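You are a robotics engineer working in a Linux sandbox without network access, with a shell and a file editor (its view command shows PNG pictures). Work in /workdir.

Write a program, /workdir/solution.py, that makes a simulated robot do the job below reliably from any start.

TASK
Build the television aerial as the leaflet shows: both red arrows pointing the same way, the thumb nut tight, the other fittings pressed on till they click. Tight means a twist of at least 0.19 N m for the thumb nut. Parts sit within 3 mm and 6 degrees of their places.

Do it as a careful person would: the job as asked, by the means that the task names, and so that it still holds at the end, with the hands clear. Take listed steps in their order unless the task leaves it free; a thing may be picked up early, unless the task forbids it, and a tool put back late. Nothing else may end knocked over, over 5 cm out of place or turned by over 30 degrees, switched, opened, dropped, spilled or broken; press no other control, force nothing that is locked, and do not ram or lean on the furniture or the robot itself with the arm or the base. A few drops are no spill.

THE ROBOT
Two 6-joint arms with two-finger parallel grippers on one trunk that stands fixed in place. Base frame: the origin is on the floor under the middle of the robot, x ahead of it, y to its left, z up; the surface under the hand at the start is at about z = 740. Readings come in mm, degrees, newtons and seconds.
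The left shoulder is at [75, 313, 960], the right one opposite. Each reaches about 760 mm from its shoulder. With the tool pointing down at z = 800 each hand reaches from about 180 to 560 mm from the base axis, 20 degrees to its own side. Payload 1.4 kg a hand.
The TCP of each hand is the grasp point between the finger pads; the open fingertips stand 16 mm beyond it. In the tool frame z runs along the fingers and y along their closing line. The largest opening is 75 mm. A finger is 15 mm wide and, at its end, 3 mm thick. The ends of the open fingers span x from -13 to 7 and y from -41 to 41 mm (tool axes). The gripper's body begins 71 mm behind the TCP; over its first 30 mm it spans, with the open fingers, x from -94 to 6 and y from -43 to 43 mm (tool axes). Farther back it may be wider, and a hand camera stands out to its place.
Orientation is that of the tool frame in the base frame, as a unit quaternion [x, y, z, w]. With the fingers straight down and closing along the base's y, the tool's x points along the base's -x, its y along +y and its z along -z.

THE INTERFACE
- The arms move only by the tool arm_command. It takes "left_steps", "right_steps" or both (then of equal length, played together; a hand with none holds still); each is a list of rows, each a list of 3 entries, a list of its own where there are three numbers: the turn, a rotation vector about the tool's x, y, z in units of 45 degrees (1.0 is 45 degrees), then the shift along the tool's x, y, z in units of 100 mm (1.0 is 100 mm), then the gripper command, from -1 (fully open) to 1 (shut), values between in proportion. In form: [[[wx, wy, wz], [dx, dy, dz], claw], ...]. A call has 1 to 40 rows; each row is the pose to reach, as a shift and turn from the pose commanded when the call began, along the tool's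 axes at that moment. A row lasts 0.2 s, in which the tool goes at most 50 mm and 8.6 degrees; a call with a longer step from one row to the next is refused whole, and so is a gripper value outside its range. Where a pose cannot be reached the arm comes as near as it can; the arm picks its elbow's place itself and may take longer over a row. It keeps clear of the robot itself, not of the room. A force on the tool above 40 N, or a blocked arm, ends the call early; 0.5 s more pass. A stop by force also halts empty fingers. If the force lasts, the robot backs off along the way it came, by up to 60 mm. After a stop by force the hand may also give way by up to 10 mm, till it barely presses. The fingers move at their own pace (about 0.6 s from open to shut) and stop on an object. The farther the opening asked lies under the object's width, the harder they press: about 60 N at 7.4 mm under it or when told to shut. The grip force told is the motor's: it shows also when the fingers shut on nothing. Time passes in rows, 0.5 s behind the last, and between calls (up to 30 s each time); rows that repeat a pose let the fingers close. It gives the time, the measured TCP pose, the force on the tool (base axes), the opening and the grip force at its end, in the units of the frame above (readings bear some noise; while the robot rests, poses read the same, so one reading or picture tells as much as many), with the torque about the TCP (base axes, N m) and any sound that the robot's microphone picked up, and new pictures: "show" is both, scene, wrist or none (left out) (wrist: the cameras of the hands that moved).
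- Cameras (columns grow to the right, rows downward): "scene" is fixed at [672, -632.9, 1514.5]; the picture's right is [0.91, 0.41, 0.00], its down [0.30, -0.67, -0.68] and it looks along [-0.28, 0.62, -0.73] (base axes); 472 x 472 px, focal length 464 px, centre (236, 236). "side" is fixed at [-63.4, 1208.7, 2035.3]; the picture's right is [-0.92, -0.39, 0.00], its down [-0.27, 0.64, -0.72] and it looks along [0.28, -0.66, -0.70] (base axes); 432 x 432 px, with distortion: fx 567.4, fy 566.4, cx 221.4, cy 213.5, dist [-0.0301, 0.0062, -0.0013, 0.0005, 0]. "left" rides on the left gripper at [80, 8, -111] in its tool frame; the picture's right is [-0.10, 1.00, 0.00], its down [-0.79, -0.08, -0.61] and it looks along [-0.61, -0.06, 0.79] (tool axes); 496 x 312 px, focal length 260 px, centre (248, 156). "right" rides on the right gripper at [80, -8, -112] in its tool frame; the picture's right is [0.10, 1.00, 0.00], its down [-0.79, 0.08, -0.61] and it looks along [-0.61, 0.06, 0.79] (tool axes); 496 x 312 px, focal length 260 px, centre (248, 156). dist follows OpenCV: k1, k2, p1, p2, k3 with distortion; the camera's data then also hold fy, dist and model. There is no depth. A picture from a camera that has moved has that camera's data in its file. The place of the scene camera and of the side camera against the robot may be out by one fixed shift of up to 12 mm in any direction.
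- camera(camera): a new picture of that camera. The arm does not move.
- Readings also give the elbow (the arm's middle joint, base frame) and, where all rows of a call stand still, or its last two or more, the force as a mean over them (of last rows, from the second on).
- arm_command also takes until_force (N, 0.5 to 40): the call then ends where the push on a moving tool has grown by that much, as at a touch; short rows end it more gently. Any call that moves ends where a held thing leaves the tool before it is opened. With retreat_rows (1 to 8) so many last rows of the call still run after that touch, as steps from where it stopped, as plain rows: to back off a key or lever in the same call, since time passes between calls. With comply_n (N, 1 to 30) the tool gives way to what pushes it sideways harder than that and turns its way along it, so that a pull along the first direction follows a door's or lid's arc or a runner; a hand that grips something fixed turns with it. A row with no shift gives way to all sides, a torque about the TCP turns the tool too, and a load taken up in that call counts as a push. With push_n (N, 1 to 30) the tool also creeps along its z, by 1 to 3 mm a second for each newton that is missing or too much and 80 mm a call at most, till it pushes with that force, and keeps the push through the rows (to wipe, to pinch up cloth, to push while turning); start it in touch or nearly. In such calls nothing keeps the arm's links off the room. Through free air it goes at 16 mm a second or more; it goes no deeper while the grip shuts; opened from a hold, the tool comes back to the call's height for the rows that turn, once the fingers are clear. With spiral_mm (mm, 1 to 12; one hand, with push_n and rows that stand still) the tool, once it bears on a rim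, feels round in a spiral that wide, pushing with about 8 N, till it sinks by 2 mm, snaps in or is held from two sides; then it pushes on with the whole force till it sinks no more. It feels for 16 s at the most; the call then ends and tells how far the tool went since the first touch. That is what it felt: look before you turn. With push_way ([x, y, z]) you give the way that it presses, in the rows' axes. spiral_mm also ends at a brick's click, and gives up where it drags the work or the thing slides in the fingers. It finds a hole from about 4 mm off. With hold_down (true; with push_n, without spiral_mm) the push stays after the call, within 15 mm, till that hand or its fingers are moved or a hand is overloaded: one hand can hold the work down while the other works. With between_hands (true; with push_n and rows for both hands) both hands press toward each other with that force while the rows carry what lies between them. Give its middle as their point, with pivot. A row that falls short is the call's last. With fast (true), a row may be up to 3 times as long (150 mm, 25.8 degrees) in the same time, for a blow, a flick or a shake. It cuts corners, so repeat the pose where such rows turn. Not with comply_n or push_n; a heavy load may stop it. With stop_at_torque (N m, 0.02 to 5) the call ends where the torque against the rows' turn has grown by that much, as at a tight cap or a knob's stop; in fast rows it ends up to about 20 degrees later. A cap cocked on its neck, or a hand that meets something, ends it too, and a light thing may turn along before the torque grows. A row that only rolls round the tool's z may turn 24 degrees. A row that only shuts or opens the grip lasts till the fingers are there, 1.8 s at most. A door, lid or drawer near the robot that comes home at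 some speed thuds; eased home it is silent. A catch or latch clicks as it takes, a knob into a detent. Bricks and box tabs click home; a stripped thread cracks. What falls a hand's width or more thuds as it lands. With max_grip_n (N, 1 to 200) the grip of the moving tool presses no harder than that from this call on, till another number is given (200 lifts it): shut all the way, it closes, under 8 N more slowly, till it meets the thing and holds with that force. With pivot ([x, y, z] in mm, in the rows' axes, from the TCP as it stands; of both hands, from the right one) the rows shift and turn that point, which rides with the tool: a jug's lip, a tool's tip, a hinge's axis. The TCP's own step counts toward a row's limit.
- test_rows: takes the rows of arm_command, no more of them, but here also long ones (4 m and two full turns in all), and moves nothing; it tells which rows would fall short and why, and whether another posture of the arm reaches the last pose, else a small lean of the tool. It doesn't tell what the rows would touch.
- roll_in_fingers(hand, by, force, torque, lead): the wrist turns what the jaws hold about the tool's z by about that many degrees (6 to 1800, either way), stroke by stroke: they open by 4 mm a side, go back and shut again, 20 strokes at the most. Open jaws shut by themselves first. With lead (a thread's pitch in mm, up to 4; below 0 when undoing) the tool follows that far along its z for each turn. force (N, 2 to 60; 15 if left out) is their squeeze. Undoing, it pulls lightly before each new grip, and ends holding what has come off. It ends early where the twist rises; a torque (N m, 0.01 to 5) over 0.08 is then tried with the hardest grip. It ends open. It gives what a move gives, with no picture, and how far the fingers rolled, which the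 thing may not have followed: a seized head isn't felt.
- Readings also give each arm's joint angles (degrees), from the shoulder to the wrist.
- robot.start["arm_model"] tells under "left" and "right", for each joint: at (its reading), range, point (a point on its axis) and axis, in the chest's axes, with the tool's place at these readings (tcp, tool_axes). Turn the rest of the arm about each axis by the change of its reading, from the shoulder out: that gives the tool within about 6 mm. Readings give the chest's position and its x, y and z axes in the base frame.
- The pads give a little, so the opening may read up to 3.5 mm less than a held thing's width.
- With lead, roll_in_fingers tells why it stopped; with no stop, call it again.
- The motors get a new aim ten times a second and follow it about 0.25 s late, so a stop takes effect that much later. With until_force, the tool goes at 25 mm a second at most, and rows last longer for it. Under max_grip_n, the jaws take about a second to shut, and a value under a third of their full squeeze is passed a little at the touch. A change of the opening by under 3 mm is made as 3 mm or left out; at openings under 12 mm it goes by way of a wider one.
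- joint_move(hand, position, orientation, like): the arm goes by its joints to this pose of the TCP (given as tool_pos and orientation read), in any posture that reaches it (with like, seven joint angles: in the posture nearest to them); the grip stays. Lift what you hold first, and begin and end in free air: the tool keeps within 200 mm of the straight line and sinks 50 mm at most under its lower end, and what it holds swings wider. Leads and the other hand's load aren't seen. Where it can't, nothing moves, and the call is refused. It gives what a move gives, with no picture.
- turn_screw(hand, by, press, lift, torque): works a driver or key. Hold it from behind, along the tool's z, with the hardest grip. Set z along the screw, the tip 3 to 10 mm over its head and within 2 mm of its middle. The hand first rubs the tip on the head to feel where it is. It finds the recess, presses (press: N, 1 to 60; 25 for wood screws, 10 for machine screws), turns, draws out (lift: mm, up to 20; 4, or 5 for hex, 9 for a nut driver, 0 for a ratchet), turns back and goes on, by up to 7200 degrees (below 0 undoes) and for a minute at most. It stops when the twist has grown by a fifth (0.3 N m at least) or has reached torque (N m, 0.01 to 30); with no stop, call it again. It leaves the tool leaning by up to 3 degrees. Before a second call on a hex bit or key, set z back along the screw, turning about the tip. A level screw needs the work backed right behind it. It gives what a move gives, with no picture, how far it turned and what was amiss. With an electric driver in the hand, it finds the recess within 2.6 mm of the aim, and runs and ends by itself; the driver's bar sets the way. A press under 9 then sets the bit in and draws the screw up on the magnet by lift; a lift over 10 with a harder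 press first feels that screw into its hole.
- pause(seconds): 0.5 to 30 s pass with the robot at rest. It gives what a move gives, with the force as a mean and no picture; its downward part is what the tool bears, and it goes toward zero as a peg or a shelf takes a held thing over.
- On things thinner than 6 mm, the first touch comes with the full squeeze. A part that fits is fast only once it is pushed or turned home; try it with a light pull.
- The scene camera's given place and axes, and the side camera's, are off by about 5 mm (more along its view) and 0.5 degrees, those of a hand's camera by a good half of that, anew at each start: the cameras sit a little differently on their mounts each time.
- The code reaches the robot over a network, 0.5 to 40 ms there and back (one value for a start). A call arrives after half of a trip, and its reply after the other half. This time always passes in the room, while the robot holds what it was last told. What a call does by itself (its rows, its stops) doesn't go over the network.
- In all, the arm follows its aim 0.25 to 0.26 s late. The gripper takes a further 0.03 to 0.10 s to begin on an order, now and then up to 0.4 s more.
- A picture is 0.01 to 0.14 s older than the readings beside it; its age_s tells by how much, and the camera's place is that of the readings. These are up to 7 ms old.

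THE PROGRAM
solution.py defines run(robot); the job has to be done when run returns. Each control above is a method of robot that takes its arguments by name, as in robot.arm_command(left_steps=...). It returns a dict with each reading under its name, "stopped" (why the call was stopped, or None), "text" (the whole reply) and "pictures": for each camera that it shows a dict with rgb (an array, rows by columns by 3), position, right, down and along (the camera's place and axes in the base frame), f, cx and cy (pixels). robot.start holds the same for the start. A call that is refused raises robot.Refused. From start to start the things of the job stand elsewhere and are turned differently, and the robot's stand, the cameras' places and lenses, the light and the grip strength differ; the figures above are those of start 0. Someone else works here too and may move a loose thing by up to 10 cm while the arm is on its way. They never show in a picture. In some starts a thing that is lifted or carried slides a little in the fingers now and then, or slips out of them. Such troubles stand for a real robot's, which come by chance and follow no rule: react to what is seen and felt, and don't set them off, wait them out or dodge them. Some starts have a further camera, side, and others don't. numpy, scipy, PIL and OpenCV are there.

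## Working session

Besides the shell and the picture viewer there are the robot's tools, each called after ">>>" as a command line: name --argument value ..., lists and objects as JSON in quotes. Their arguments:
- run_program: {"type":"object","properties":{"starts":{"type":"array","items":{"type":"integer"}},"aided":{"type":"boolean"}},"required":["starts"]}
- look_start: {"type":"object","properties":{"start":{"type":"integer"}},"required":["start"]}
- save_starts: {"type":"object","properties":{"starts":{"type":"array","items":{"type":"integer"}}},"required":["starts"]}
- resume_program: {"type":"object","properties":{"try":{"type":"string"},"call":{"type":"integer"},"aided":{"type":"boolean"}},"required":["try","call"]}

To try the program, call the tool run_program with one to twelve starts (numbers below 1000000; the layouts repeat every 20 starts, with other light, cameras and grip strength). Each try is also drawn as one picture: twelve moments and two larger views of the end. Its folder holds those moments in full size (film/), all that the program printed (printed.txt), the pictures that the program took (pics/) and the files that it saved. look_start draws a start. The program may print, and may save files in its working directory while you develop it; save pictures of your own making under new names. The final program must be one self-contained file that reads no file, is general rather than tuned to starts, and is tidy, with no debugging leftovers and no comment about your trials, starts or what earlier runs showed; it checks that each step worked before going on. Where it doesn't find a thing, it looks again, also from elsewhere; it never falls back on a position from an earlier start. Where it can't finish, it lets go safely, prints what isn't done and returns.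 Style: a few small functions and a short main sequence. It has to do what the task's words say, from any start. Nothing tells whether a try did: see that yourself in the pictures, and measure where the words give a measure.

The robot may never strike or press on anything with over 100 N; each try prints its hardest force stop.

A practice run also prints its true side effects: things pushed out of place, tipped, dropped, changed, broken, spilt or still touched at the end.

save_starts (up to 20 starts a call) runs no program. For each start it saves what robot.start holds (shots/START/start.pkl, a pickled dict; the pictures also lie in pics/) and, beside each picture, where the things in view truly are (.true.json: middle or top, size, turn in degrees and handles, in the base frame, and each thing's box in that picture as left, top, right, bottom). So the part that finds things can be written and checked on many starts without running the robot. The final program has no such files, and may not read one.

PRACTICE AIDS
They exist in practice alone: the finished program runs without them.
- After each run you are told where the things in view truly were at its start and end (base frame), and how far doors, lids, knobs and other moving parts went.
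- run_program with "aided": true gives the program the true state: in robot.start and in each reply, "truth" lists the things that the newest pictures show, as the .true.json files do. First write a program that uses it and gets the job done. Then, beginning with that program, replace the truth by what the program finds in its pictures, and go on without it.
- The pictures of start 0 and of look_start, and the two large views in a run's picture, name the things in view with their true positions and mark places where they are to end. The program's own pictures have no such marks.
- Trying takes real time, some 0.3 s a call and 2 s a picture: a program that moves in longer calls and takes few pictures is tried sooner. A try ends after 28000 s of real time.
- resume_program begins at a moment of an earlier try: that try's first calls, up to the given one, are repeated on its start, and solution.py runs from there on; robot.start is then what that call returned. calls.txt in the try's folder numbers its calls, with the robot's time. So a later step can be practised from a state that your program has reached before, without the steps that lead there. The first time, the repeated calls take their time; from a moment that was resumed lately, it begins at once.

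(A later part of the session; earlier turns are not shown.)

View /workdir/v/s0_scene.png

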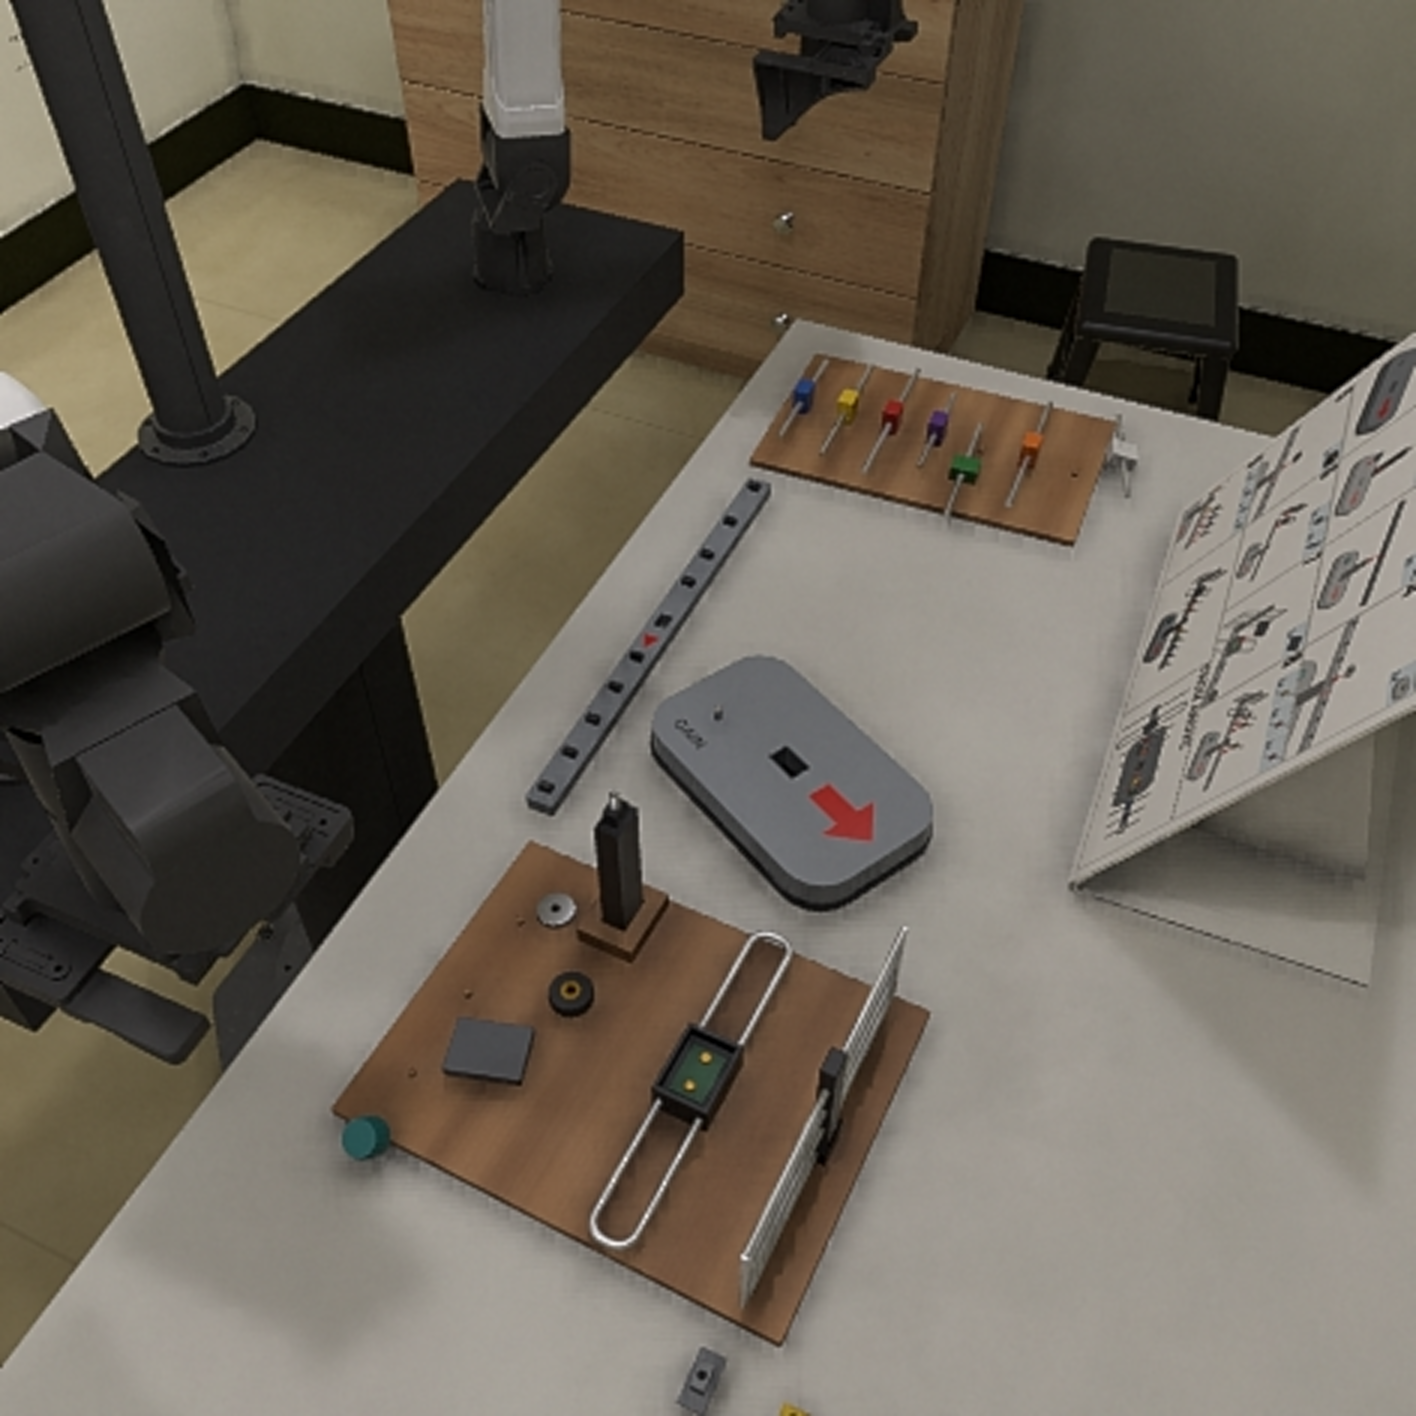

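View /workdir/v/s0_side.png

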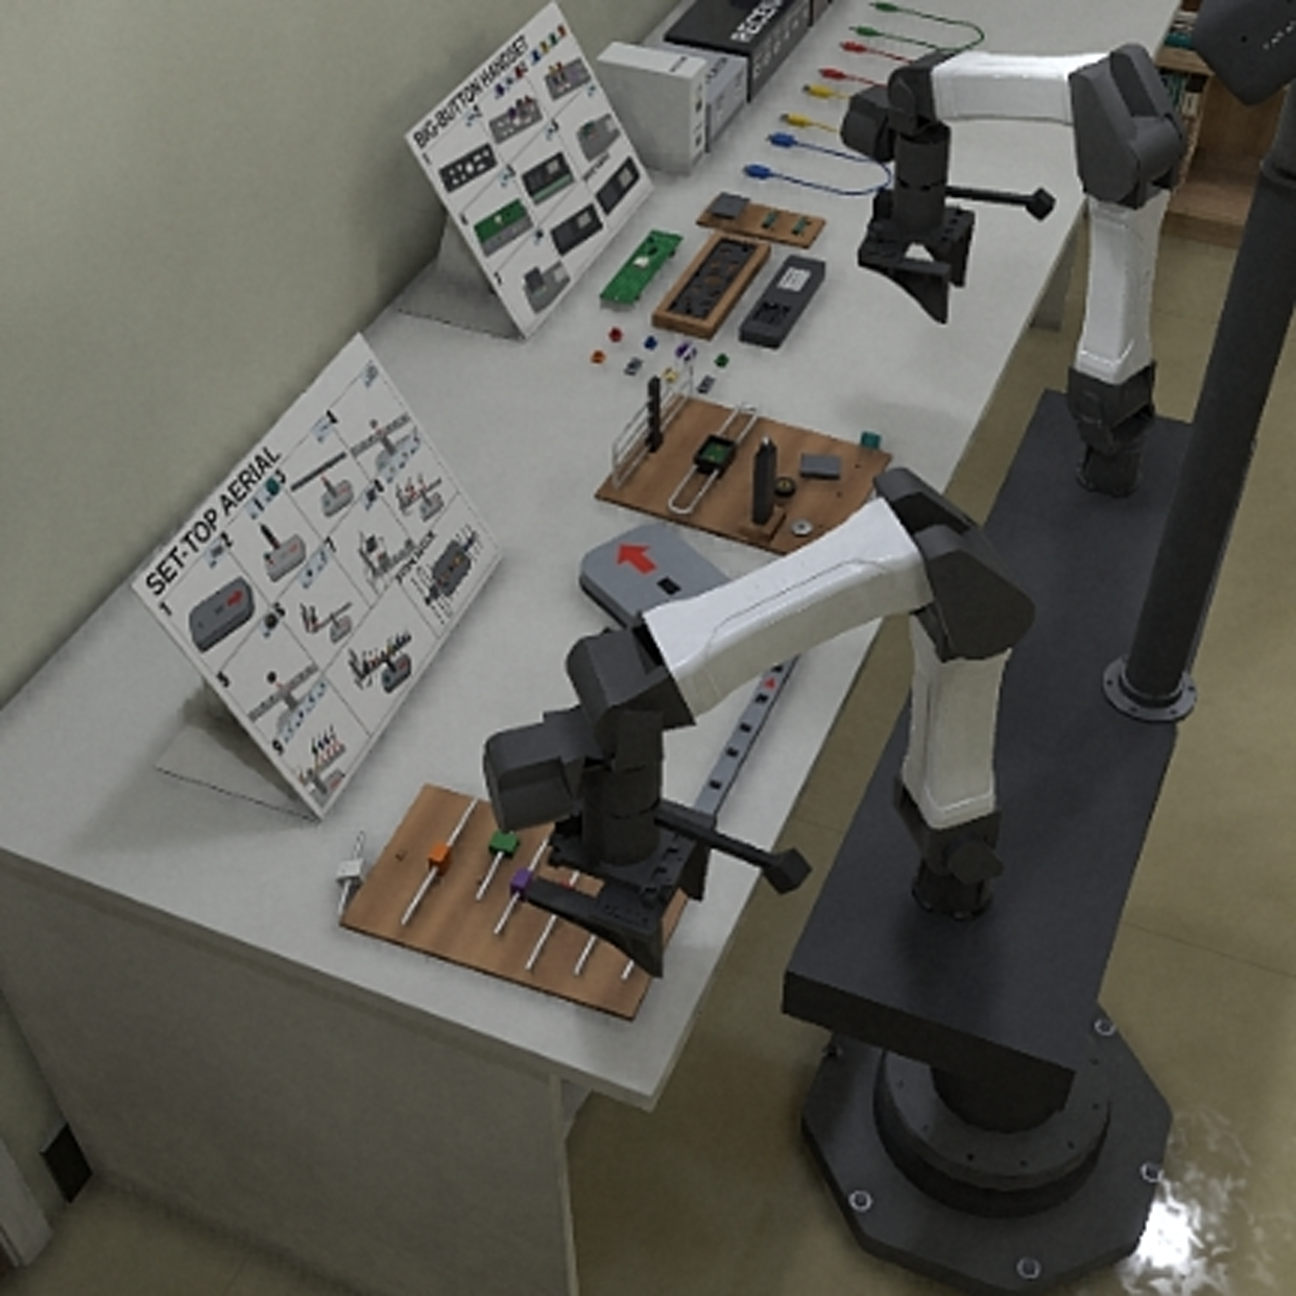

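```bash
cd /workdir; cat > tools/tab.py <<'E'
import json,glob,pickle,sys
rows={}
for s in range(20):
    th={}
    for f in glob.glob(f'shots/{s}/pics/*.true.json'):
        for t in json.load(open(f))['things']:
            th[t['name']+(str(int(t['size'][1])) if 'rod' in t['name'] else '')]=t
    d=pickle.load(open(f'shots/{s}/start.pkl','rb'))
    print('start',s,list(d['pictures'])[3:],d['left_tool_pos'],d['right_tool_pos'],d['pictures']['scene']['position'],d['pictures']['scene']['f'], d['pictures']['left']['f'],d['pictures']['left']['rgb'].shape,d['pictures']['scene']['rgb'].shape)
    for k in sorted(th):
        t=th[k]
        rows.setdefault(k,[]).append(f"{s}:({t['centre'][0]:.0f},{t['centre'][1]:.0f},{t['centre'][2]:.0f}) y{t['yaw']:.0f}"+(f" T{t['tilt']}" if t['tilt'] else ''))
for k in rows: print(k,' | '.join(rows[k]))
E
python3 tools/tab.py
python3 - <<'E'
import pickle,cv2,numpy as np
ims=[]
for s in range(20):
    d=pickle.load(open(f'/workdir/shots/{s}/start.pkl','rb'))['pictures']
    im=cv2.resize(d['scene']['rgb'][:,:,::-1],(400,400),interpolation=cv2.INTER_AREA)
    cv2.putText(im,str(s),(5,25),0,0.8,(0,255,255),2)
    ims.append(im)
cv2.imwrite('/workdir/v/all.png',np.vstack([np.hstack(ims[i*5:i*5+5]) for i in range(4)]))
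E
```

```text
start 0 ['side'] [234.0, 496.5, 964.8] [284.4, -428.2, 962.4] [ 672.  -632.9 1514.5] 463.8 259.5 (312, 496, 3) (472, 472, 3)
start 1 ['side'] [363.0, 296.8, 965.0] [271.0, -26.9, 965.7] [ 853.8 -431.6 1548.6] 478.9 259.5 (312, 496, 3) (472, 472, 3)
start 2 ['side'] [358.1, 267.7, 965.9] [270.3, -28.1, 986.8] [ 914.  -714.2 1763.5] 648.4 259.5 (312, 496, 3) (472, 472, 3)
start 3 ['side'] [295.4, 154.9, 1014.6] [258.1, -82.9, 1005.9] [ 764.4 -990.5 1550. ] 648.4 259.5 (312, 496, 3) (472, 472, 3)
start 4 ['side'] [325.7, 331.0, 966.1] [305.8, -381.9, 963.4] [ 686.4 -639.8 1373.2] 508.7 259.5 (312, 496, 3) (472, 472, 3)
start 5 ['side'] [329.3, 217.5, 965.3] [263.9, -66.9, 965.5] [ 596.5 -473.2 1675.2] 520.9 259.5 (312, 496, 3) (472, 472, 3)
start 6 ['side'] [323.4, 329.9, 1031.0] [272.9, -12.3, 965.1] [ -51.2  812.6 1377.7] 464.2 259.5 (312, 496, 3) (472, 472, 3)
start 7 ['side'] [324.8, 223.7, 965.0] [275.4, -441.4, 963.4] [  727.9 -1022.8  1740.7] 639.8 259.5 (312, 496, 3) (472, 472, 3)
start 8 ['side'] [297.9, 257.2, 1003.6] [299.5, -394.0, 962.9] [ 113.8  750.5 1466.5] 524.7 259.5 (312, 496, 3) (472, 472, 3)
start 9 ['side'] [316.6, 233.9, 965.6] [269.5, -47.2, 965.2] [ 770.6 -595.6 1512.8] 485.3 259.5 (312, 496, 3) (472, 472, 3)
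start 10 ['side'] [338.5, 207.8, 967.1] [322.2, -88.8, 965.3] [-438.2 -730.9 2244.1] 648.4 259.5 (312, 496, 3) (472, 472, 3)
start 11 ['side'] [280.3, 277.7, 965.5] [299.0, -399.4, 963.8] [-301.1 -675.5 1728.3] 647.5 259.5 (312, 496, 3) (472, 472, 3)
start 12 ['side'] [317.9, 231.7, 999.7] [269.8, -42.7, 965.4] [ -51.6 -412.1 1589.2] 395.7 259.5 (312, 496, 3) (472, 472, 3)
start 13 ['side'] [316.0, 109.0, 965.6] [297.6, -151.7, 965.8] [  705.2 -1170.8  1623.4] 648.4 259.5 (312, 496, 3) (472, 472, 3)
start 14 ['side'] [209.5, 513.8, 964.8] [270.3, -41.0, 991.8] [ 336.   706.1 1601.7] 516.7 259.5 (312, 496, 3) (472, 472, 3)
start 15 ['side'] [318.7, 231.1, 1002.0] [312.9, -114.9, 966.0] [  -7.7 -627.1 1919.9] 589.1 259.5 (312, 496, 3) (472, 472, 3)
start 16 ['side'] [317.3, 235.7, 1029.8] [302.4, -388.2, 963.4] [  13.8  755.7 1444.6] 588.5 259.5 (312, 496, 3) (472, 472, 3)
start 17 ['side'] [261.1, 465.8, 1013.8] [302.2, -143.5, 965.8] [ 721.8 -943.7 1773. ] 648.4 259.5 (312, 496, 3) (472, 472, 3)
start 18 ['side'] [296.6, 151.1, 1006.9] [284.5, -426.9, 963.8] [ 126.2  718.8 1462.1] 500.4 259.5 (312, 496, 3) (472, 472, 3)
start 19 ['side'] [285.9, 171.2, 1030.3] [305.7, -132.3, 1006.8] [ 770.8 -601.7 1476.6] 488.2 259.5 (312, 496, 3) (472, 472, 3)
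aerial boom 0:(320,57,749) y-90 | 1:(358,112,749) y-82 | 2:(321,117,749) y-91 | 3:(214,-3,749) y-93 | 4:(222,107,749) y-89 | 5:(267,8,749) y-87 | 6:(264,116,749) y-86 | 7:(321,-43,749) y-89 | 8:(209,40,749) y87 | 9:(223,26,749) y-94 | 10:(216,19,749) y-82 | 11:(339,58,749) y-86 | 12:(263,53,749) y-90 | 13:(304,-61,749) y-88 | 14:(328,63,749) y-82 | 15:(362,15,749) y-94 | 16:(308,110,749) y-86 | 17:(313,-39,749) y-91 | 18:(213,18,749) y-94 | 19:(203,-40,749) y-85
aerial foot 0:(468,-45,759) y-29 | 1:(505,102,759) y85 | 2:(509,52,759) y-76 | 3:(379,-1,759) y125 | 4:(387,46,759) y-133 | 5:(456,-41,759) y-52 | 6:(452,180,759) y176 | 7:(487,31,759) y67 | 8:(359,86,759) y57 | 9:(389,62,759) y48 | 10:(360,-71,759) y80 | 11:(476,138,759) y-88 | 12:(452,12,759) y57 | 13:(510,-6,759) y57 | 14:(493,110,759) y110 | 15:(563,53,759) y75 | 16:(503,110,759) y68 | 17:(478,-79,759) y-126 | 18:(380,-18,759) y-36 | 19:(377,52,759) y4
aerial mast 0:(418,-199,815) y-92 | 1:(439,-143,815) y-90 | 2:(385,-140,815) y-91 | 3:(280,-248,815) y-90 | 4:(280,-148,815) y-90 | 5:(330,-248,815) y-90 | 6:(346,-139,815) y-91 | 7:(380,-298,815) y-90 | 8:(280,-198,815) y-90 | 9:(288,-243,815) y-89 | 10:(280,-248,815) y-90 | 11:(380,-198,815) y-90 | 12:(314,-192,815) y-91 | 13:(395,-345,815) y-89 | 14:(376,-200,815) y-91 | 15:(462,-241,815) y-90 | 16:(380,-148,815) y-90 | 17:(380,-298,815) y-90 | 18:(285,-250,815) y-92 | 19:(280,-298,815) y-90
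dipole lid 0:(389,-318,754) y106 | 1:(449,-263,754) y0 | 2:(393,-260,754) y-1 | 3:(314,-319,754) y106 | 4:(322,-190,754) y177 | 5:(325,-322,754) y171 | 6:(376,-234,754) y-124 | 7:(397,-442,754) y10 | 8:(311,-267,754) y-135 | 9:(307,-386,754) y107 | 10:(316,-369,754) y-67 | 11:(390,-318,754) y0 | 12:(350,-311,754) y85 | 13:(407,-464,754) y1 | 14:(384,-320,754) y-1 | 15:(452,-349,754) y171 | 16:(372,-292,754) y-92 | 17:(353,-438,754) y-152 | 18:(316,-368,754) y140 | 19:(323,-377,754) y-178
director rod111 0:(595,420,751) y4 T73 | 1:(653,455,748) y-50 T90 | 2:(574,381,755) y166 T90 | 3:(464,325,760) y-6 | 4:(500,420,747) y14 T90 | 5:(540,338,755) y-5 T90 | 6:(535,502,751) y-27 T69 | 7:(611,360,747) y-141 T90 | 8:(469,405,751) y2 T68 | 9:(464,332,760) y-3 | 10:(491,377,748) y-20 T92 | 11:(651,437,747) y-45 T90 | 12:(506,390,755) y3 T90 | 13:(589,236,752) y0 T111 | 14:(574,447,755) y-58 T90 | 15:(616,280,755) y15 T90 | 16:(596,457,748) y42 T90 | 17:(578,292,760) y3 | 18:(443,339,760) y-3 | 19:(461,265,760) y-5
director rod121 0:(438,376,760) y2 | 1:(489,456,760) y0 | 2:(443,426,760) y2 | 3:(338,338,760) y-6 | 4:(342,417,760) y-2 | 5:(396,323,760) y-5 | 6:(377,430,760) y1 | 7:(435,291,760) y-8 | 8:(315,352,760) y2 | 9:(425,353,755) y169 T90 | 10:(327,330,760) y-2 | 11:(430,386,760) y6 | 12:(361,382,760) y-3 | 13:(435,249,760) y0 | 14:(441,394,760) y-1 | 15:(488,323,760) y1 | 16:(433,438,760) y-2 | 17:(453,286,760) y3 | 18:(318,347,760) y-3 | 19:(337,253,755) y167 T90
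director rod131 0:(312,370,760) y2 | 1:(363,456,760) y0 | 2:(317,422,760) y2 | 3:(213,352,760) y-6 | 4:(216,422,760) y-2 | 5:(232,367,747) y-3 T90 | 6:(251,427,760) y1 | 7:(289,334,753) y172 T125 | 8:(189,347,760) y2 | 9:(206,383,755) y44 T90 | 10:(201,335,760) y-2 | 11:(305,373,760) y6 | 12:(235,388,760) y-3 | 13:(309,250,760) y0 | 14:(315,396,760) y-1 | 15:(352,338,755) y11 T90 | 16:(307,441,760) y-2 | 17:(295,255,751) y173 T110 | 18:(192,354,760) y-3 | 19:(195,316,755) y179 T90
director rod141 0:(477,336,755) y4 T90 | 1:(531,456,760) y0 | 2:(480,442,755) y24 T90 | 3:(380,334,760) y-6 | 4:(374,401,755) y-6 T90 | 5:(438,320,760) y-5 | 6:(419,431,760) y1 | 7:(477,286,760) y-8 | 8:(357,353,760) y2 | 9:(380,337,760) y-3 | 10:(369,328,760) y-2 | 11:(472,390,760) y6 | 12:(403,379,760) y-3 | 13:(477,249,760) y0 | 14:(483,394,760) y-1 | 15:(516,379,755) y4 T90 | 16:(475,437,760) y-2 | 17:(495,288,760) y3 | 18:(360,344,760) y-3 | 19:(377,273,760) y-5
director rod151 0:(354,372,760) y2 | 1:(405,456,760) y0 | 2:(359,423,760) y2 | 3:(257,300,755) y170 T90 | 4:(263,461,755) y173 T90 | 5:(313,331,760) y-5 | 6:(293,428,760) y1 | 7:(362,349,755) y178 T90 | 8:(231,349,760) y2 | 9:(255,343,760) y-3 | 10:(243,333,760) y-2 | 11:(346,377,760) y6 | 12:(277,386,760) y-3 | 13:(351,249,760) y0 | 14:(357,396,760) y-1 | 15:(404,321,760) y1 | 16:(349,440,760) y-2 | 17:(371,311,755) y6 T90 | 18:(234,352,760) y-3 | 19:(252,285,760) y-5
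director rod161 0:(522,379,760) y2 | 1:(573,455,760) y0 | 2:(527,428,760) y2 | 3:(422,330,760) y-6 | 4:(426,413,760) y-2 | 5:(480,316,760) y-5 | 6:(461,432,760) y1 | 7:(519,280,760) y-8 | 8:(399,355,760) y2 | 9:(491,325,752) y-4 T117 | 10:(411,327,760) y-2 | 11:(514,395,760) y6 | 12:(445,377,760) y-3 | 13:(519,249,760) y0 | 14:(525,393,760) y-1 | 15:(646,400,751) y59 T112 | 16:(517,436,760) y-2 | 17:(548,253,755) y6 T90 | 18:(402,342,760) y-3 | 19:(419,269,760) y-5
director rod171 0:(396,374,760) y2 | 1:(449,437,755) y180 T90 | 2:(401,425,760) y2 | 3:(297,343,760) y-6 | 4:(306,474,755) y6 T90 | 5:(355,327,760) y-5 | 6:(335,429,760) y1 | 7:(394,297,760) y-8 | 8:(273,350,760) y2 | 9:(296,341,760) y-3 | 10:(285,332,760) y-2 | 11:(388,382,760) y6 | 12:(319,384,760) y-3 | 13:(393,249,760) y0 | 14:(399,395,760) y-1 | 15:(446,322,760) y1 | 16:(391,439,760) y-2 | 17:(411,284,760) y3 | 18:(276,349,760) y-3 | 19:(294,281,760) y-5
gain knob 0:(351,-394,753) y-172 T32 | 1:(369,-130,756) y-44 | 2:(423,-345,748) y-151 | 3:(324,-226,756) y103 | 4:(208,-356,748) y-52 | 5:(254,-211,753) y-2 T33 | 6:(340,-351,752) y90 T90 | 7:(270,-463,752) y94 T90 | 8:(181,-364,752) y-156 T26 | 9:(197,-447,748) y7 | 10:(219,-321,756) y-83 | 11:(358,-370,756) y-152 | 12:(325,-374,756) y153 | 13:(306,-379,756) y133 | 14:(281,-392,753) y50 T33 | 15:(488,-404,756) y6 | 16:(296,-215,756) y-123 | 17:(308,-288,756) y116 | 18:(423,-256,756) y-92 | 19:(186,-267,753) y148 T34
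loop dipole 0:(509,-283,760) y-2 | 1:(534,-223,760) y0 | 2:(479,-221,760) y-1 | 3:(375,-328,760) y0 | 4:(375,-228,760) y0 | 5:(420,-296,760) y165 | 6:(440,-221,760) y-1 | 7:(467,-420,760) y176 | 8:(375,-278,760) y0 | 9:(384,-322,760) y1 | 10:(375,-328,760) y0 | 11:(475,-278,760) y0 | 12:(407,-274,760) y-1 | 13:(490,-478,760) y17 | 14:(493,-271,760) y177 | 15:(557,-320,760) y0 | 16:(475,-228,760) y0 | 17:(475,-378,760) y0 | 18:(377,-333,760) y-2 | 19:(375,-378,760) y0
reflector grid 0:(589,-286,797) y-2 | 1:(614,-224,797) y0 | 2:(559,-222,797) y-1 | 3:(455,-328,797) y0 | 4:(455,-228,797) y0 | 5:(505,-328,797) y0 | 6:(520,-223,797) y-1 | 7:(555,-378,797) y0 | 8:(455,-278,797) y0 | 9:(464,-321,797) y1 | 10:(455,-328,797) y0 | 11:(555,-278,797) y0 | 12:(487,-276,797) y-1 | 13:(571,-421,797) y1 | 14:(550,-283,797) y-1 | 15:(637,-320,797) y0 | 16:(555,-228,797) y0 | 17:(555,-378,797) y0 | 18:(457,-335,797) y-2 | 19:(455,-378,797) y0
thick washer 0:(374,-211,750) y-1 | 1:(379,-173,750) y90 | 2:(336,-275,750) y162 | 3:(220,-278,750) y90 | 4:(220,-178,750) y90 | 5:(334,-392,750) y133 | 6:(286,-168,750) y89 | 7:(345,-400,750) y76 | 8:(276,-338,750) y105 | 9:(315,-284,750) y101 | 10:(307,-312,750) y25 | 11:(378,-241,750) y108 | 12:(286,-279,750) y88 | 13:(379,-395,750) y71 | 14:(326,-308,750) y-56 | 15:(475,-289,750) y37 | 16:(426,-217,750) y-159 | 17:(421,-309,750) y-175 | 18:(235,-388,750) y91 | 19:(229,-344,750) y-172
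thumb nut 0:(415,-264,755) y-33 | 1:(379,-233,755) y90 | 2:(369,-201,755) y-33 | 3:(220,-338,755) y90 | 4:(220,-238,755) y90 | 5:(270,-338,755) y90 | 6:(284,-228,755) y89 | 7:(409,-346,755) y-14 | 8:(220,-288,755) y90 | 9:(255,-306,755) y127 | 10:(221,-268,755) y36 | 11:(339,-324,755) y-76 | 12:(343,-248,755) y-1 | 13:(336,-436,755) y91 | 14:(428,-217,755) y-145 | 15:(402,-331,755) y90 | 16:(360,-235,755) y-55 | 17:(400,-360,755) y95 | 18:(222,-337,755) y88 | 19:(274,-373,755) y77
```

View /workdir/v/all.png

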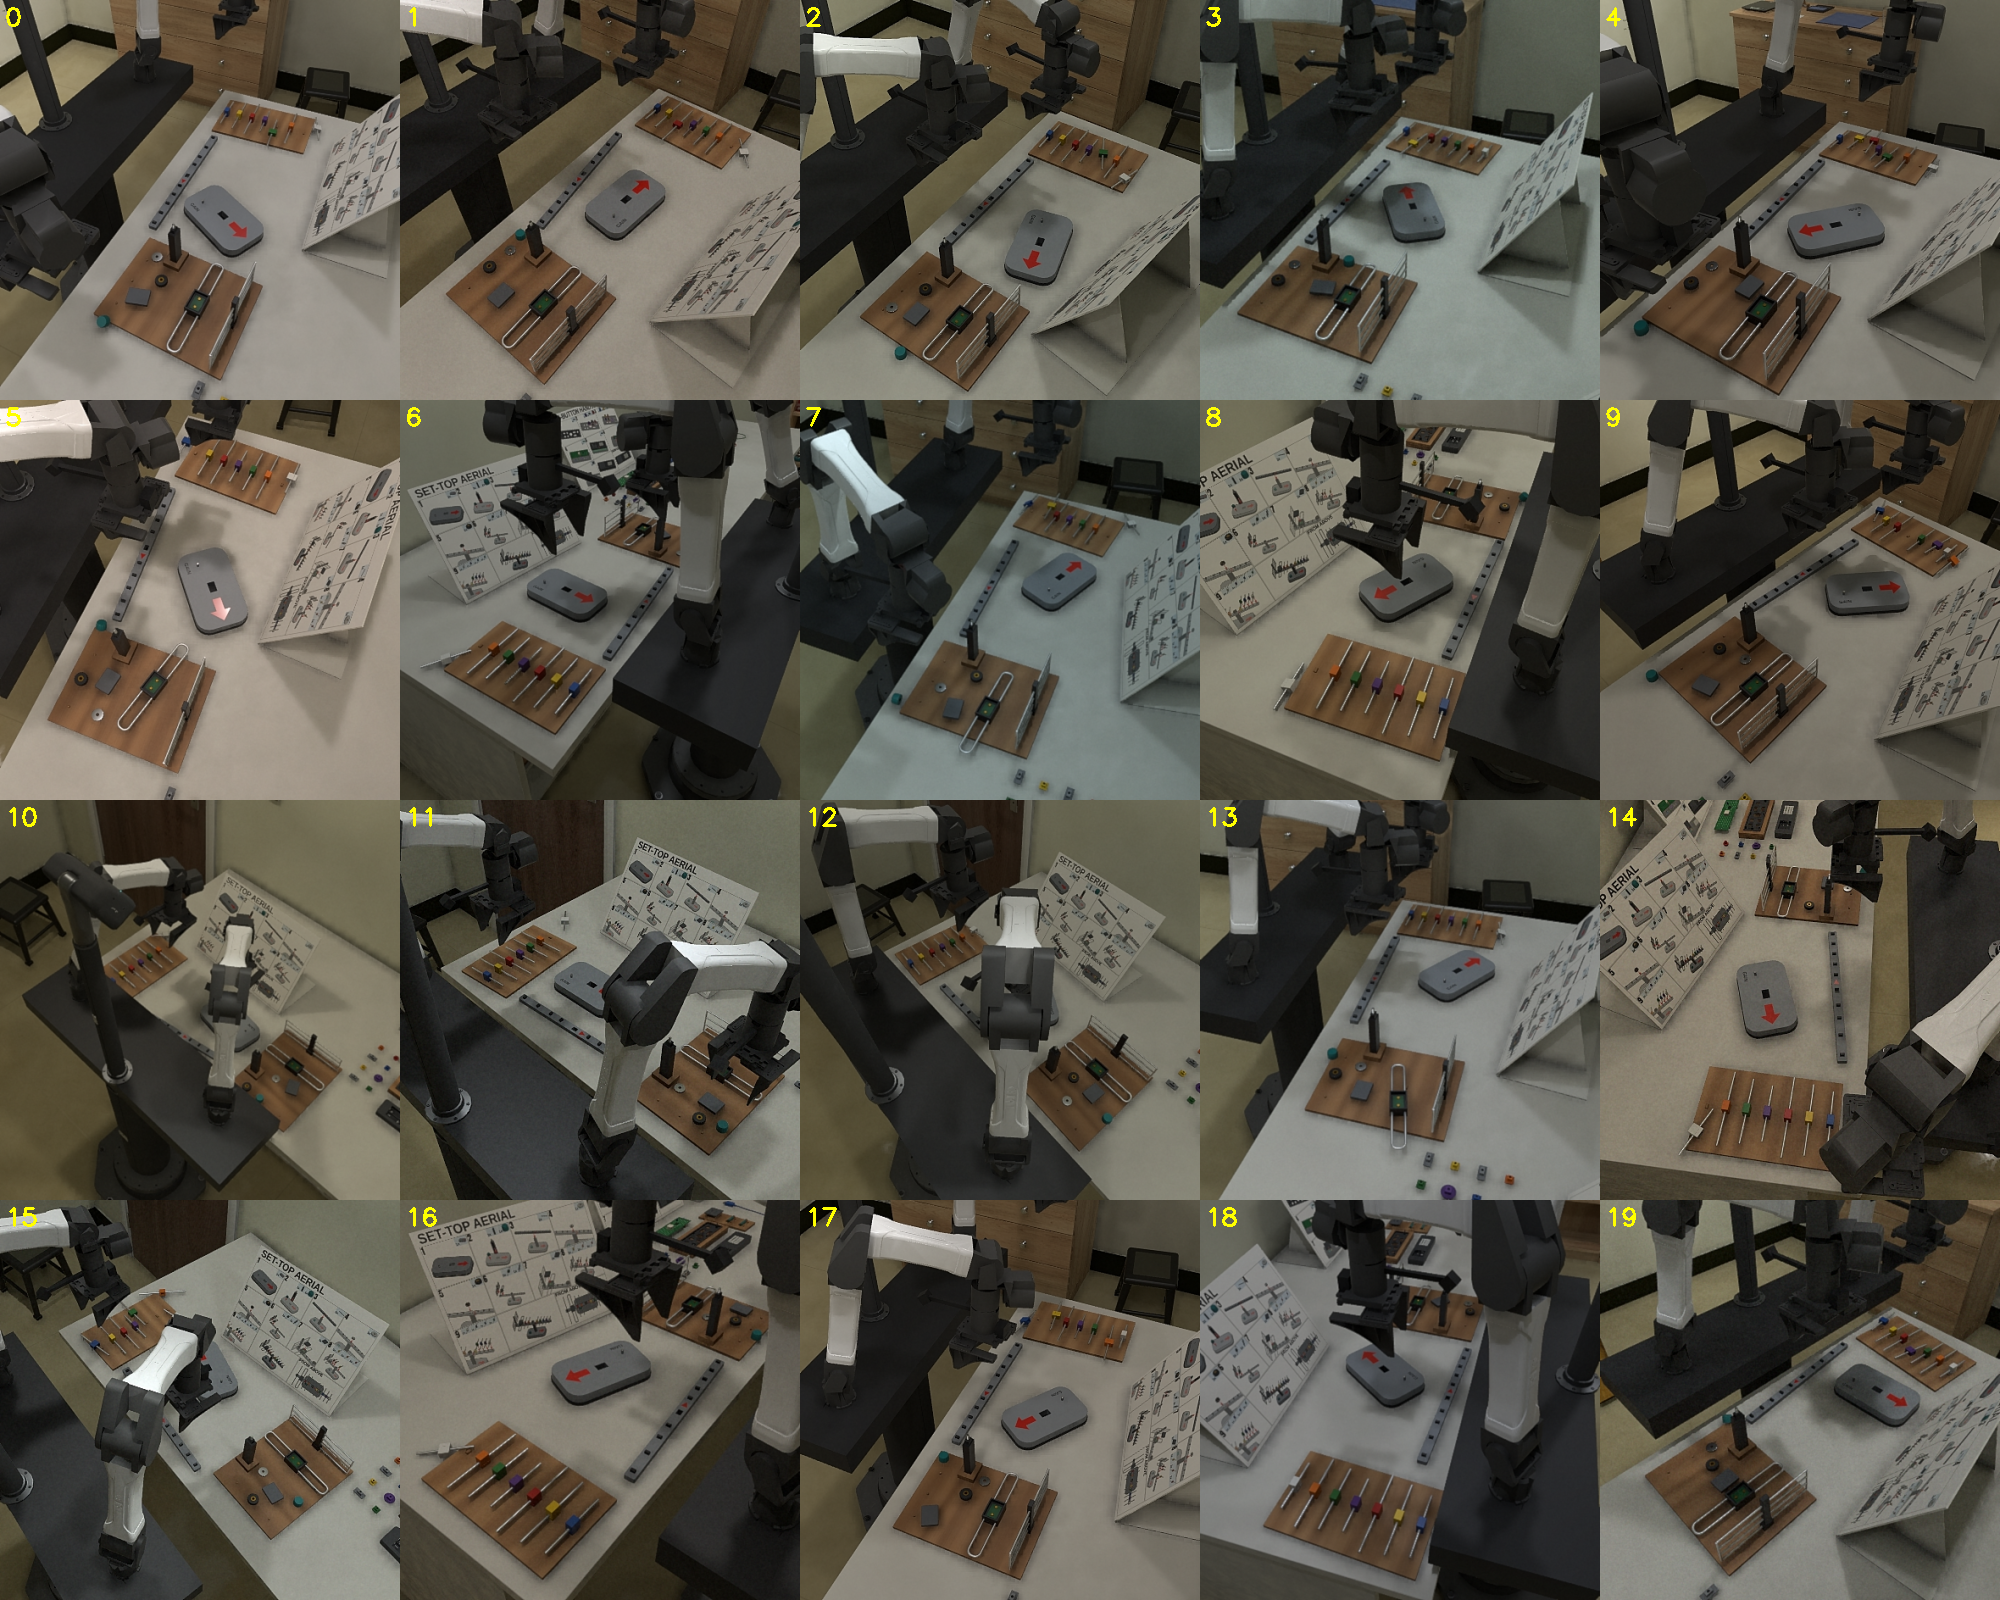

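```bash
cd /workdir; cat > tools/base.py <<'E'
import numpy as np, cv2, pickle
from scipy.spatial.transform import Rotation as Rot
def T(R=np.eye(3),p=(0,0,0)):
    M=np.eye(4); M[:3,:3]=R; M[:3,3]=p; return M
def rv(v): return Rot.from_rotvec(np.radians(v)).as_matrix()
DOWN=np.diag([-1.,1,-1])
def down(p,yaw=0,pitch=0): return T(rv([0,0,yaw])@rv([0,-pitch,0])@DOWN,p)
def pose(r,h): return T(Rot.from_quat(r[h+'_orientation']).as_matrix(),r[h+'_tool_pos'])
class Arm:
    def __init__(s,robot,h):
        s.robot=robot; s.h=h; s.cmd=pose(robot.start,h); s.claw=-1; s.r=robot.start
    def go(s,G,step=40,turn=8,hold=0,**kw):
        D=np.linalg.inv(s.cmd)@G
        w=np.degrees(Rot.from_matrix(D[:3,:3]).as_rotvec()); d=D[:3,3]
        n=int(max(1,np.ceil(np.linalg.norm(d)/step),np.ceil(np.linalg.norm(w)/turn)))
        rows=[[list(w*k/n/45),list(d*k/n/100),s.claw] for k in range(1,n+1)]
        rows+=[rows[-1]]*hold
        s.r=s.robot.arm_command(**{s.h+'_steps':rows},**kw); s.cmd=G
        return s.r
E
python3 - <<'E'
import pickle,numpy as np
d=pickle.load(open('/workdir/shots/0/start.pkl','rb'))['pictures']
def ray(c,u,v): return c['along']+c['right']*(u-c['cx'])/c['f']+c['down']*(v-c['cy'])/c['f']
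def onz(c,u,v,z):
    r=ray(c,u,v); return c['position']+r*(z-c['position'][2])/r[2]
print(onz(d['scene'],1072/3,888/3,740),onz(d['scene'],1366/3,985/3,740),onz(d['scene'],1185/3,490/3,740))
print(onz(d['side'],320/3,818/3,740),onz(d['side'],503/3,552/3,740),onz(d['side'],155/3,768/3,740))
for z in (900,950,1000): print(onz(d['side'],132/3,588/3,z),onz(d['side'],360/3,334/3,z))
E
```

```text
[668.12263992 -27.54607105 740.        ] [858.80305196 -24.15478048 740.        ] [651.17324475 438.30827636 740.        ]
[670.26792274 348.12758022 740.        ] [684.08105149 -76.84906325 740.        ] [858.39507278 356.80542449 740.        ]
[904.41025759 273.11209739 900.        ] [ 921.37191656 -198.36464386  900.        ]
[861.78671062 314.31653246 950.        ] [ 878.00135739 -136.39579669  950.        ]
[ 819.16316365  355.52096753 1000.        ] [ 834.63079822  -74.42694952 1000.        ]
```

```bash
cd /workdir; cat tools/base.py > solution.py; cat >> solution.py <<'E'
def run(robot):
    L=Arm(robot,'left')
    n=np.array([-.87,0,.5])
    L.go(down([450,300,1000],0,35))
    k=0
    for s,ys in ((240,(290,190,90,-10)),(150,(-10,90,190,290)),(65,(290,190,90,-10))):
        for y in ys:
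            p=np.array([678+s*.5,y,740+s*.87])+n*50+[0,0,10]
            r=L.go(down(p,0,35),hold=2,show='wrist')
            print(k,r['text']); k+=1
    L.go(down([450,300,1000],0,35))
    print(r.keys())
E
```

```text
(no output)
```

>>> run_program --starts '[0]'

```text
start 0: the program ran to its end; ended at 22 s after 14 calls; force stops 0; side effects: none; picture: runs/003_start0/film.png
truly, at the start (base frame, mm): aerial foot middle [468.0, -45.0, 759.0], turned -29.0 degrees; aerial boom middle [320.0, 57.0, 749.0], turned -90.0 degrees; thick washer middle [374.0, -211.0, 750.0], turned -1.0 degrees; aerial mast middle [418.0, -199.0, 815.0], turned -92.0 degrees; gain knob middle [351.0, -394.0, 753.0], turned -172.0 degrees; thumb nut middle [415.0, -264.0, 755.0], turned -33.0 degrees; reflector grid middle [589.0, -286.0, 797.0], turned -2.0 degrees; loop dipole middle [509.0, -283.0, 760.0], turned -2.0 degrees; dipole lid middle [389.0, -318.0, 754.0], turned 106.0 degrees; director rod middle [396.0, 374.0, 760.0], turned 2.0 degrees; director rod middle [522.0, 379.0, 760.0], turned 2.0 degrees; director rod middle [354.0, 372.0, 760.0], turned 2.0 degrees; director rod middle [477.0, 336.0, 755.0], turned 4.0 degrees; director rod middle [312.0, 370.0, 760.0], turned 2.0 degrees; director rod middle [438.0, 376.0, 760.0], turned 2.0 degrees; director rod middle [595.0, 420.0, 751.0], turned 4.0 degrees
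truly, at the end (base frame, mm): aerial foot middle [468.0, -45.0, 759.0], turned -29.0 degrees; aerial boom middle [320.0, 57.0, 749.0], turned -90.0 degrees; thick washer middle [374.0, -211.0, 750.0], turned -1.0 degrees; aerial mast middle [418.0, -199.0, 815.0], turned -92.0 degrees; gain knob middle [351.0, -394.0, 753.0], turned -172.0 degrees; thumb nut middle [415.0, -264.0, 755.0], turned -33.0 degrees; reflector grid middle [589.0, -286.0, 797.0], turned -2.0 degrees; loop dipole middle [509.0, -283.0, 760.0], turned -2.0 degrees; dipole lid middle [389.0, -318.0, 754.0], turned 106.0 degrees; director rod middle [396.0, 374.0, 760.0], turned 2.0 degrees; director rod middle [522.0, 379.0, 760.0], turned 2.0 degrees; director rod middle [354.0, 372.0, 760.0], turned 2.0 degrees; director rod middle [477.0, 336.0, 755.0], turned 4.0 degrees; director rod middle [312.0, 370.0, 760.0], turned 2.0 degrees; director rod middle [438.0, 376.0, 760.0], turned 2.0 degrees; director rod middle [595.0, 420.0, 751.0], turned 4.0 degrees
.1]
right_mean force: [0.35, -0.14, 0.11]
right_torque: [0.01, 0.0, -0.02]
right_width: 75.1
right_gripper_force: 0.0
right_joint angles: [-25.2, 5.4, 0.0, 102.9, 71.3, 90.7, -25.2]
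right_elbow: [100.9, -319.2, 1223.0]
left joints allow a turn about the tool's z of: [100.0, -130.0]
chest position: [-0.2, -0.1, 960.1]
chest axes: [[1.0, 0.0, 0.0], [0.0, 1.0, 0.0], [0.0, 0.0, 1.0]]
10 t: 17.2
left_tool_pos: [541.9, 315.7, 832.1]
left_orientation: [0.002, 0.954, -0.004, 0.301]
left_ft_force: [1.2, 0.0, -0.1]
left_mean force: [1.1, -0.42, -0.09]
left_torque: [0.0, 0.05, -0.06]
left_width: 75.1
left_gripper_force: 0.0
left_joint angles: [-2.3, 32.8, 0.0, 101.4, 10.8, 88.2, -2.0]
left_elbow: [223.0, 307.0, 1182.2]
right_tool_pos: [284.4, -428.3, 962.4]
right_orientation: [0.0, 1.0, -0.007, 0.0]
right_ft_force: [0.0, -0.7, 0.0]
right_mean force: [0.15, 0.32, 0.22]
right_torque: [0.0, 0.02, -0.02]
right_width: 75.1
right_gripper_force: 0.1
right_joint angles: [-25.2, 5.4, 0.0, 102.9, 71.3, 90.7, -25.2]
right_elbow: [100.9, -319.2, 1223.0]
left joints allow a turn about the tool's z of: [120.0, -120.0]
chest position: [-0.2, -0.1, 960.1]
chest axes: [[1.0, 0.0, 0.0], [0.0, 1.0, 0.0], [0.0, 0.0, 1.0]]
11 t: 18.8
left_tool_pos: [542.8, 214.6, 837.7]
left_orientation: [0.002, 0.951, -0.004, 0.308]
left_ft_force: [-0.8, 0.8, 0.2]
left_mean force: [-2.15, 0.3, 0.36]
left_torque: [-0.02, -0.02, -0.05]
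left_width: 75.1
left_gripper_force: 0.0
left_joint angles: [11.3, 33.5, 0.0, 99.2, 11.9, 96.1, 9.1]
left_elbow: [222.0, 267.9, 1180.0]
right_tool_pos: [284.4, -428.3, 962.4]
right_orientation: [0.0, 1.0, -0.007, 0.0]
right_ft_force: [0.0, -0.2, -0.5]
right_mean force: [0.04, 0.06, 0.14]
right_torque: [-0.02, -0.02, -0.01]
right_width: 75.1
right_gripper_force: 0.0
right_joint angles: [-25.2, 5.4, 0.0, 102.9, 71.3, 90.7, -25.2]
right_elbow: [100.9, -319.2, 1223.0]
left joints allow a turn about the tool's z of: [130.0, -110.0]
chest position: [-0.2, -0.1, 960.1]
chest axes: [[1.0, 0.0, 0.0], [0.0, 1.0, 0.0], [0.0, 0.0, 1.0]]
dict_keys(['stopped', 'text', 't', 'left_tool_pos', 'left_orientation', 'left_ft_force', 'left_mean force', 'left_torque', 'left_width', 'left_gripper_force', 'left_joint angles', 'left_elbow', 'right_tool_pos', 'right_orientation', 'right_ft_force', 'right_mean force', 'right_torque', 'right_width', 'right_gripper_force', 'right_joint angles', 'right_elbow', "left joints allow a turn about the tool's z of", 'chest position', 'chest axes', 'pictures'])
```

```bash
cd /workdir; ls runs/003_start0 runs/003_start0/pics; cat runs/003_start0/calls.txt | cut -c1-200; grep -E "tool_pos|^[0-9]" runs/003_start0/printed.txt | grep -v right; python3 - <<'E'
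import cv2,glob,numpy as np
fs=sorted(glob.glob('/workdir/runs/003_start0/pics/*left.png'))
print(fs)
ims=[cv2.imread(f)[::-1,::-1] for f in fs][-13:-1]
cv2.imwrite('/workdir/v/a.png',np.vstack([np.hstack(ims[i*4:i*4+4]) for i in range(3)]))
E
```

```text
runs/003_start0:
calls.txt
film
film.png
pics
printed.txt
solution.py

runs/003_start0/pics:
000_left.json
000_left.png
000_right.json
000_right.png
000_scene.json
000_scene.png
000_side.json
000_side.png
002_left.json
002_left.png
003_left.json
003_left.png
004_left.json
004_left.png
006_left.json
006_left.png
007_left.json
007_left.png
008_left.json
008_left.png
009_left.json
009_left.png
011_left.json
011_left.png
012_left.json
012_left.png
013_left.json
013_left.png
014_left.json
014_left.png
016_left.json
016_left.png
1 2.2 s arm_command
2 3.9 s arm_command
3 4.8 s arm_command
4 5.6 s arm_command
5 6.3 s arm_command
6 7.9 s arm_command
7 9.4 s arm_command
8 11.0 s arm_command
9 12.5 s arm_command
10 14.1 s arm_command
11 15.6 s arm_command
12 17.2 s arm_command
13 18.8 s arm_command
14 21.5 s arm_command
0 t: 3.9
left_tool_pos: [633.7, 294.4, 989.9]
1 t: 4.8
left_tool_pos: [631.8, 249.5, 991.4]
2 t: 5.6
left_tool_pos: [629.7, 229.0, 989.9]
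3 t: 6.3
left_tool_pos: [628.1, 217.5, 990.4]
4 t: 7.9
left_tool_pos: [584.8, 216.1, 906.3]
5 t: 9.4
left_tool_pos: [583.9, 317.0, 906.8]
6 t: 11.0
left_tool_pos: [584.4, 417.9, 911.0]
7 t: 12.5
left_tool_pos: [584.8, 517.9, 911.4]
8 t: 14.1
left_tool_pos: [542.4, 516.5, 831.4]
9 t: 15.6
left_tool_pos: [542.1, 416.4, 831.3]
10 t: 17.2
left_tool_pos: [541.9, 315.7, 832.1]
11 t: 18.8
left_tool_pos: [542.8, 214.6, 837.7]
['/workdir/runs/003_start0/pics/000_left.png', '/workdir/runs/003_start0/pics/002_left.png', '/workdir/runs/003_start0/pics/003_left.png', '/workdir/runs/003_start0/pics/004_left.png', '/workdir/runs/003_start0/pics/006_left.png', '/workdir/runs/003_start0/pics/007_left.png', '/workdir/runs/003_start0/pics/008_left.png', '/workdir/runs/003_start0/pics/009_left.png', '/workdir/runs/003_start0/pics/011_left.png', '/workdir/runs/003_start0/pics/012_left.png', '/workdir/runs/003_start0/pics/013_left.png', '/workdir/runs/003_start0/pics/014_left.png', '/workdir/runs/003_start0/pics/016_left.png']
```

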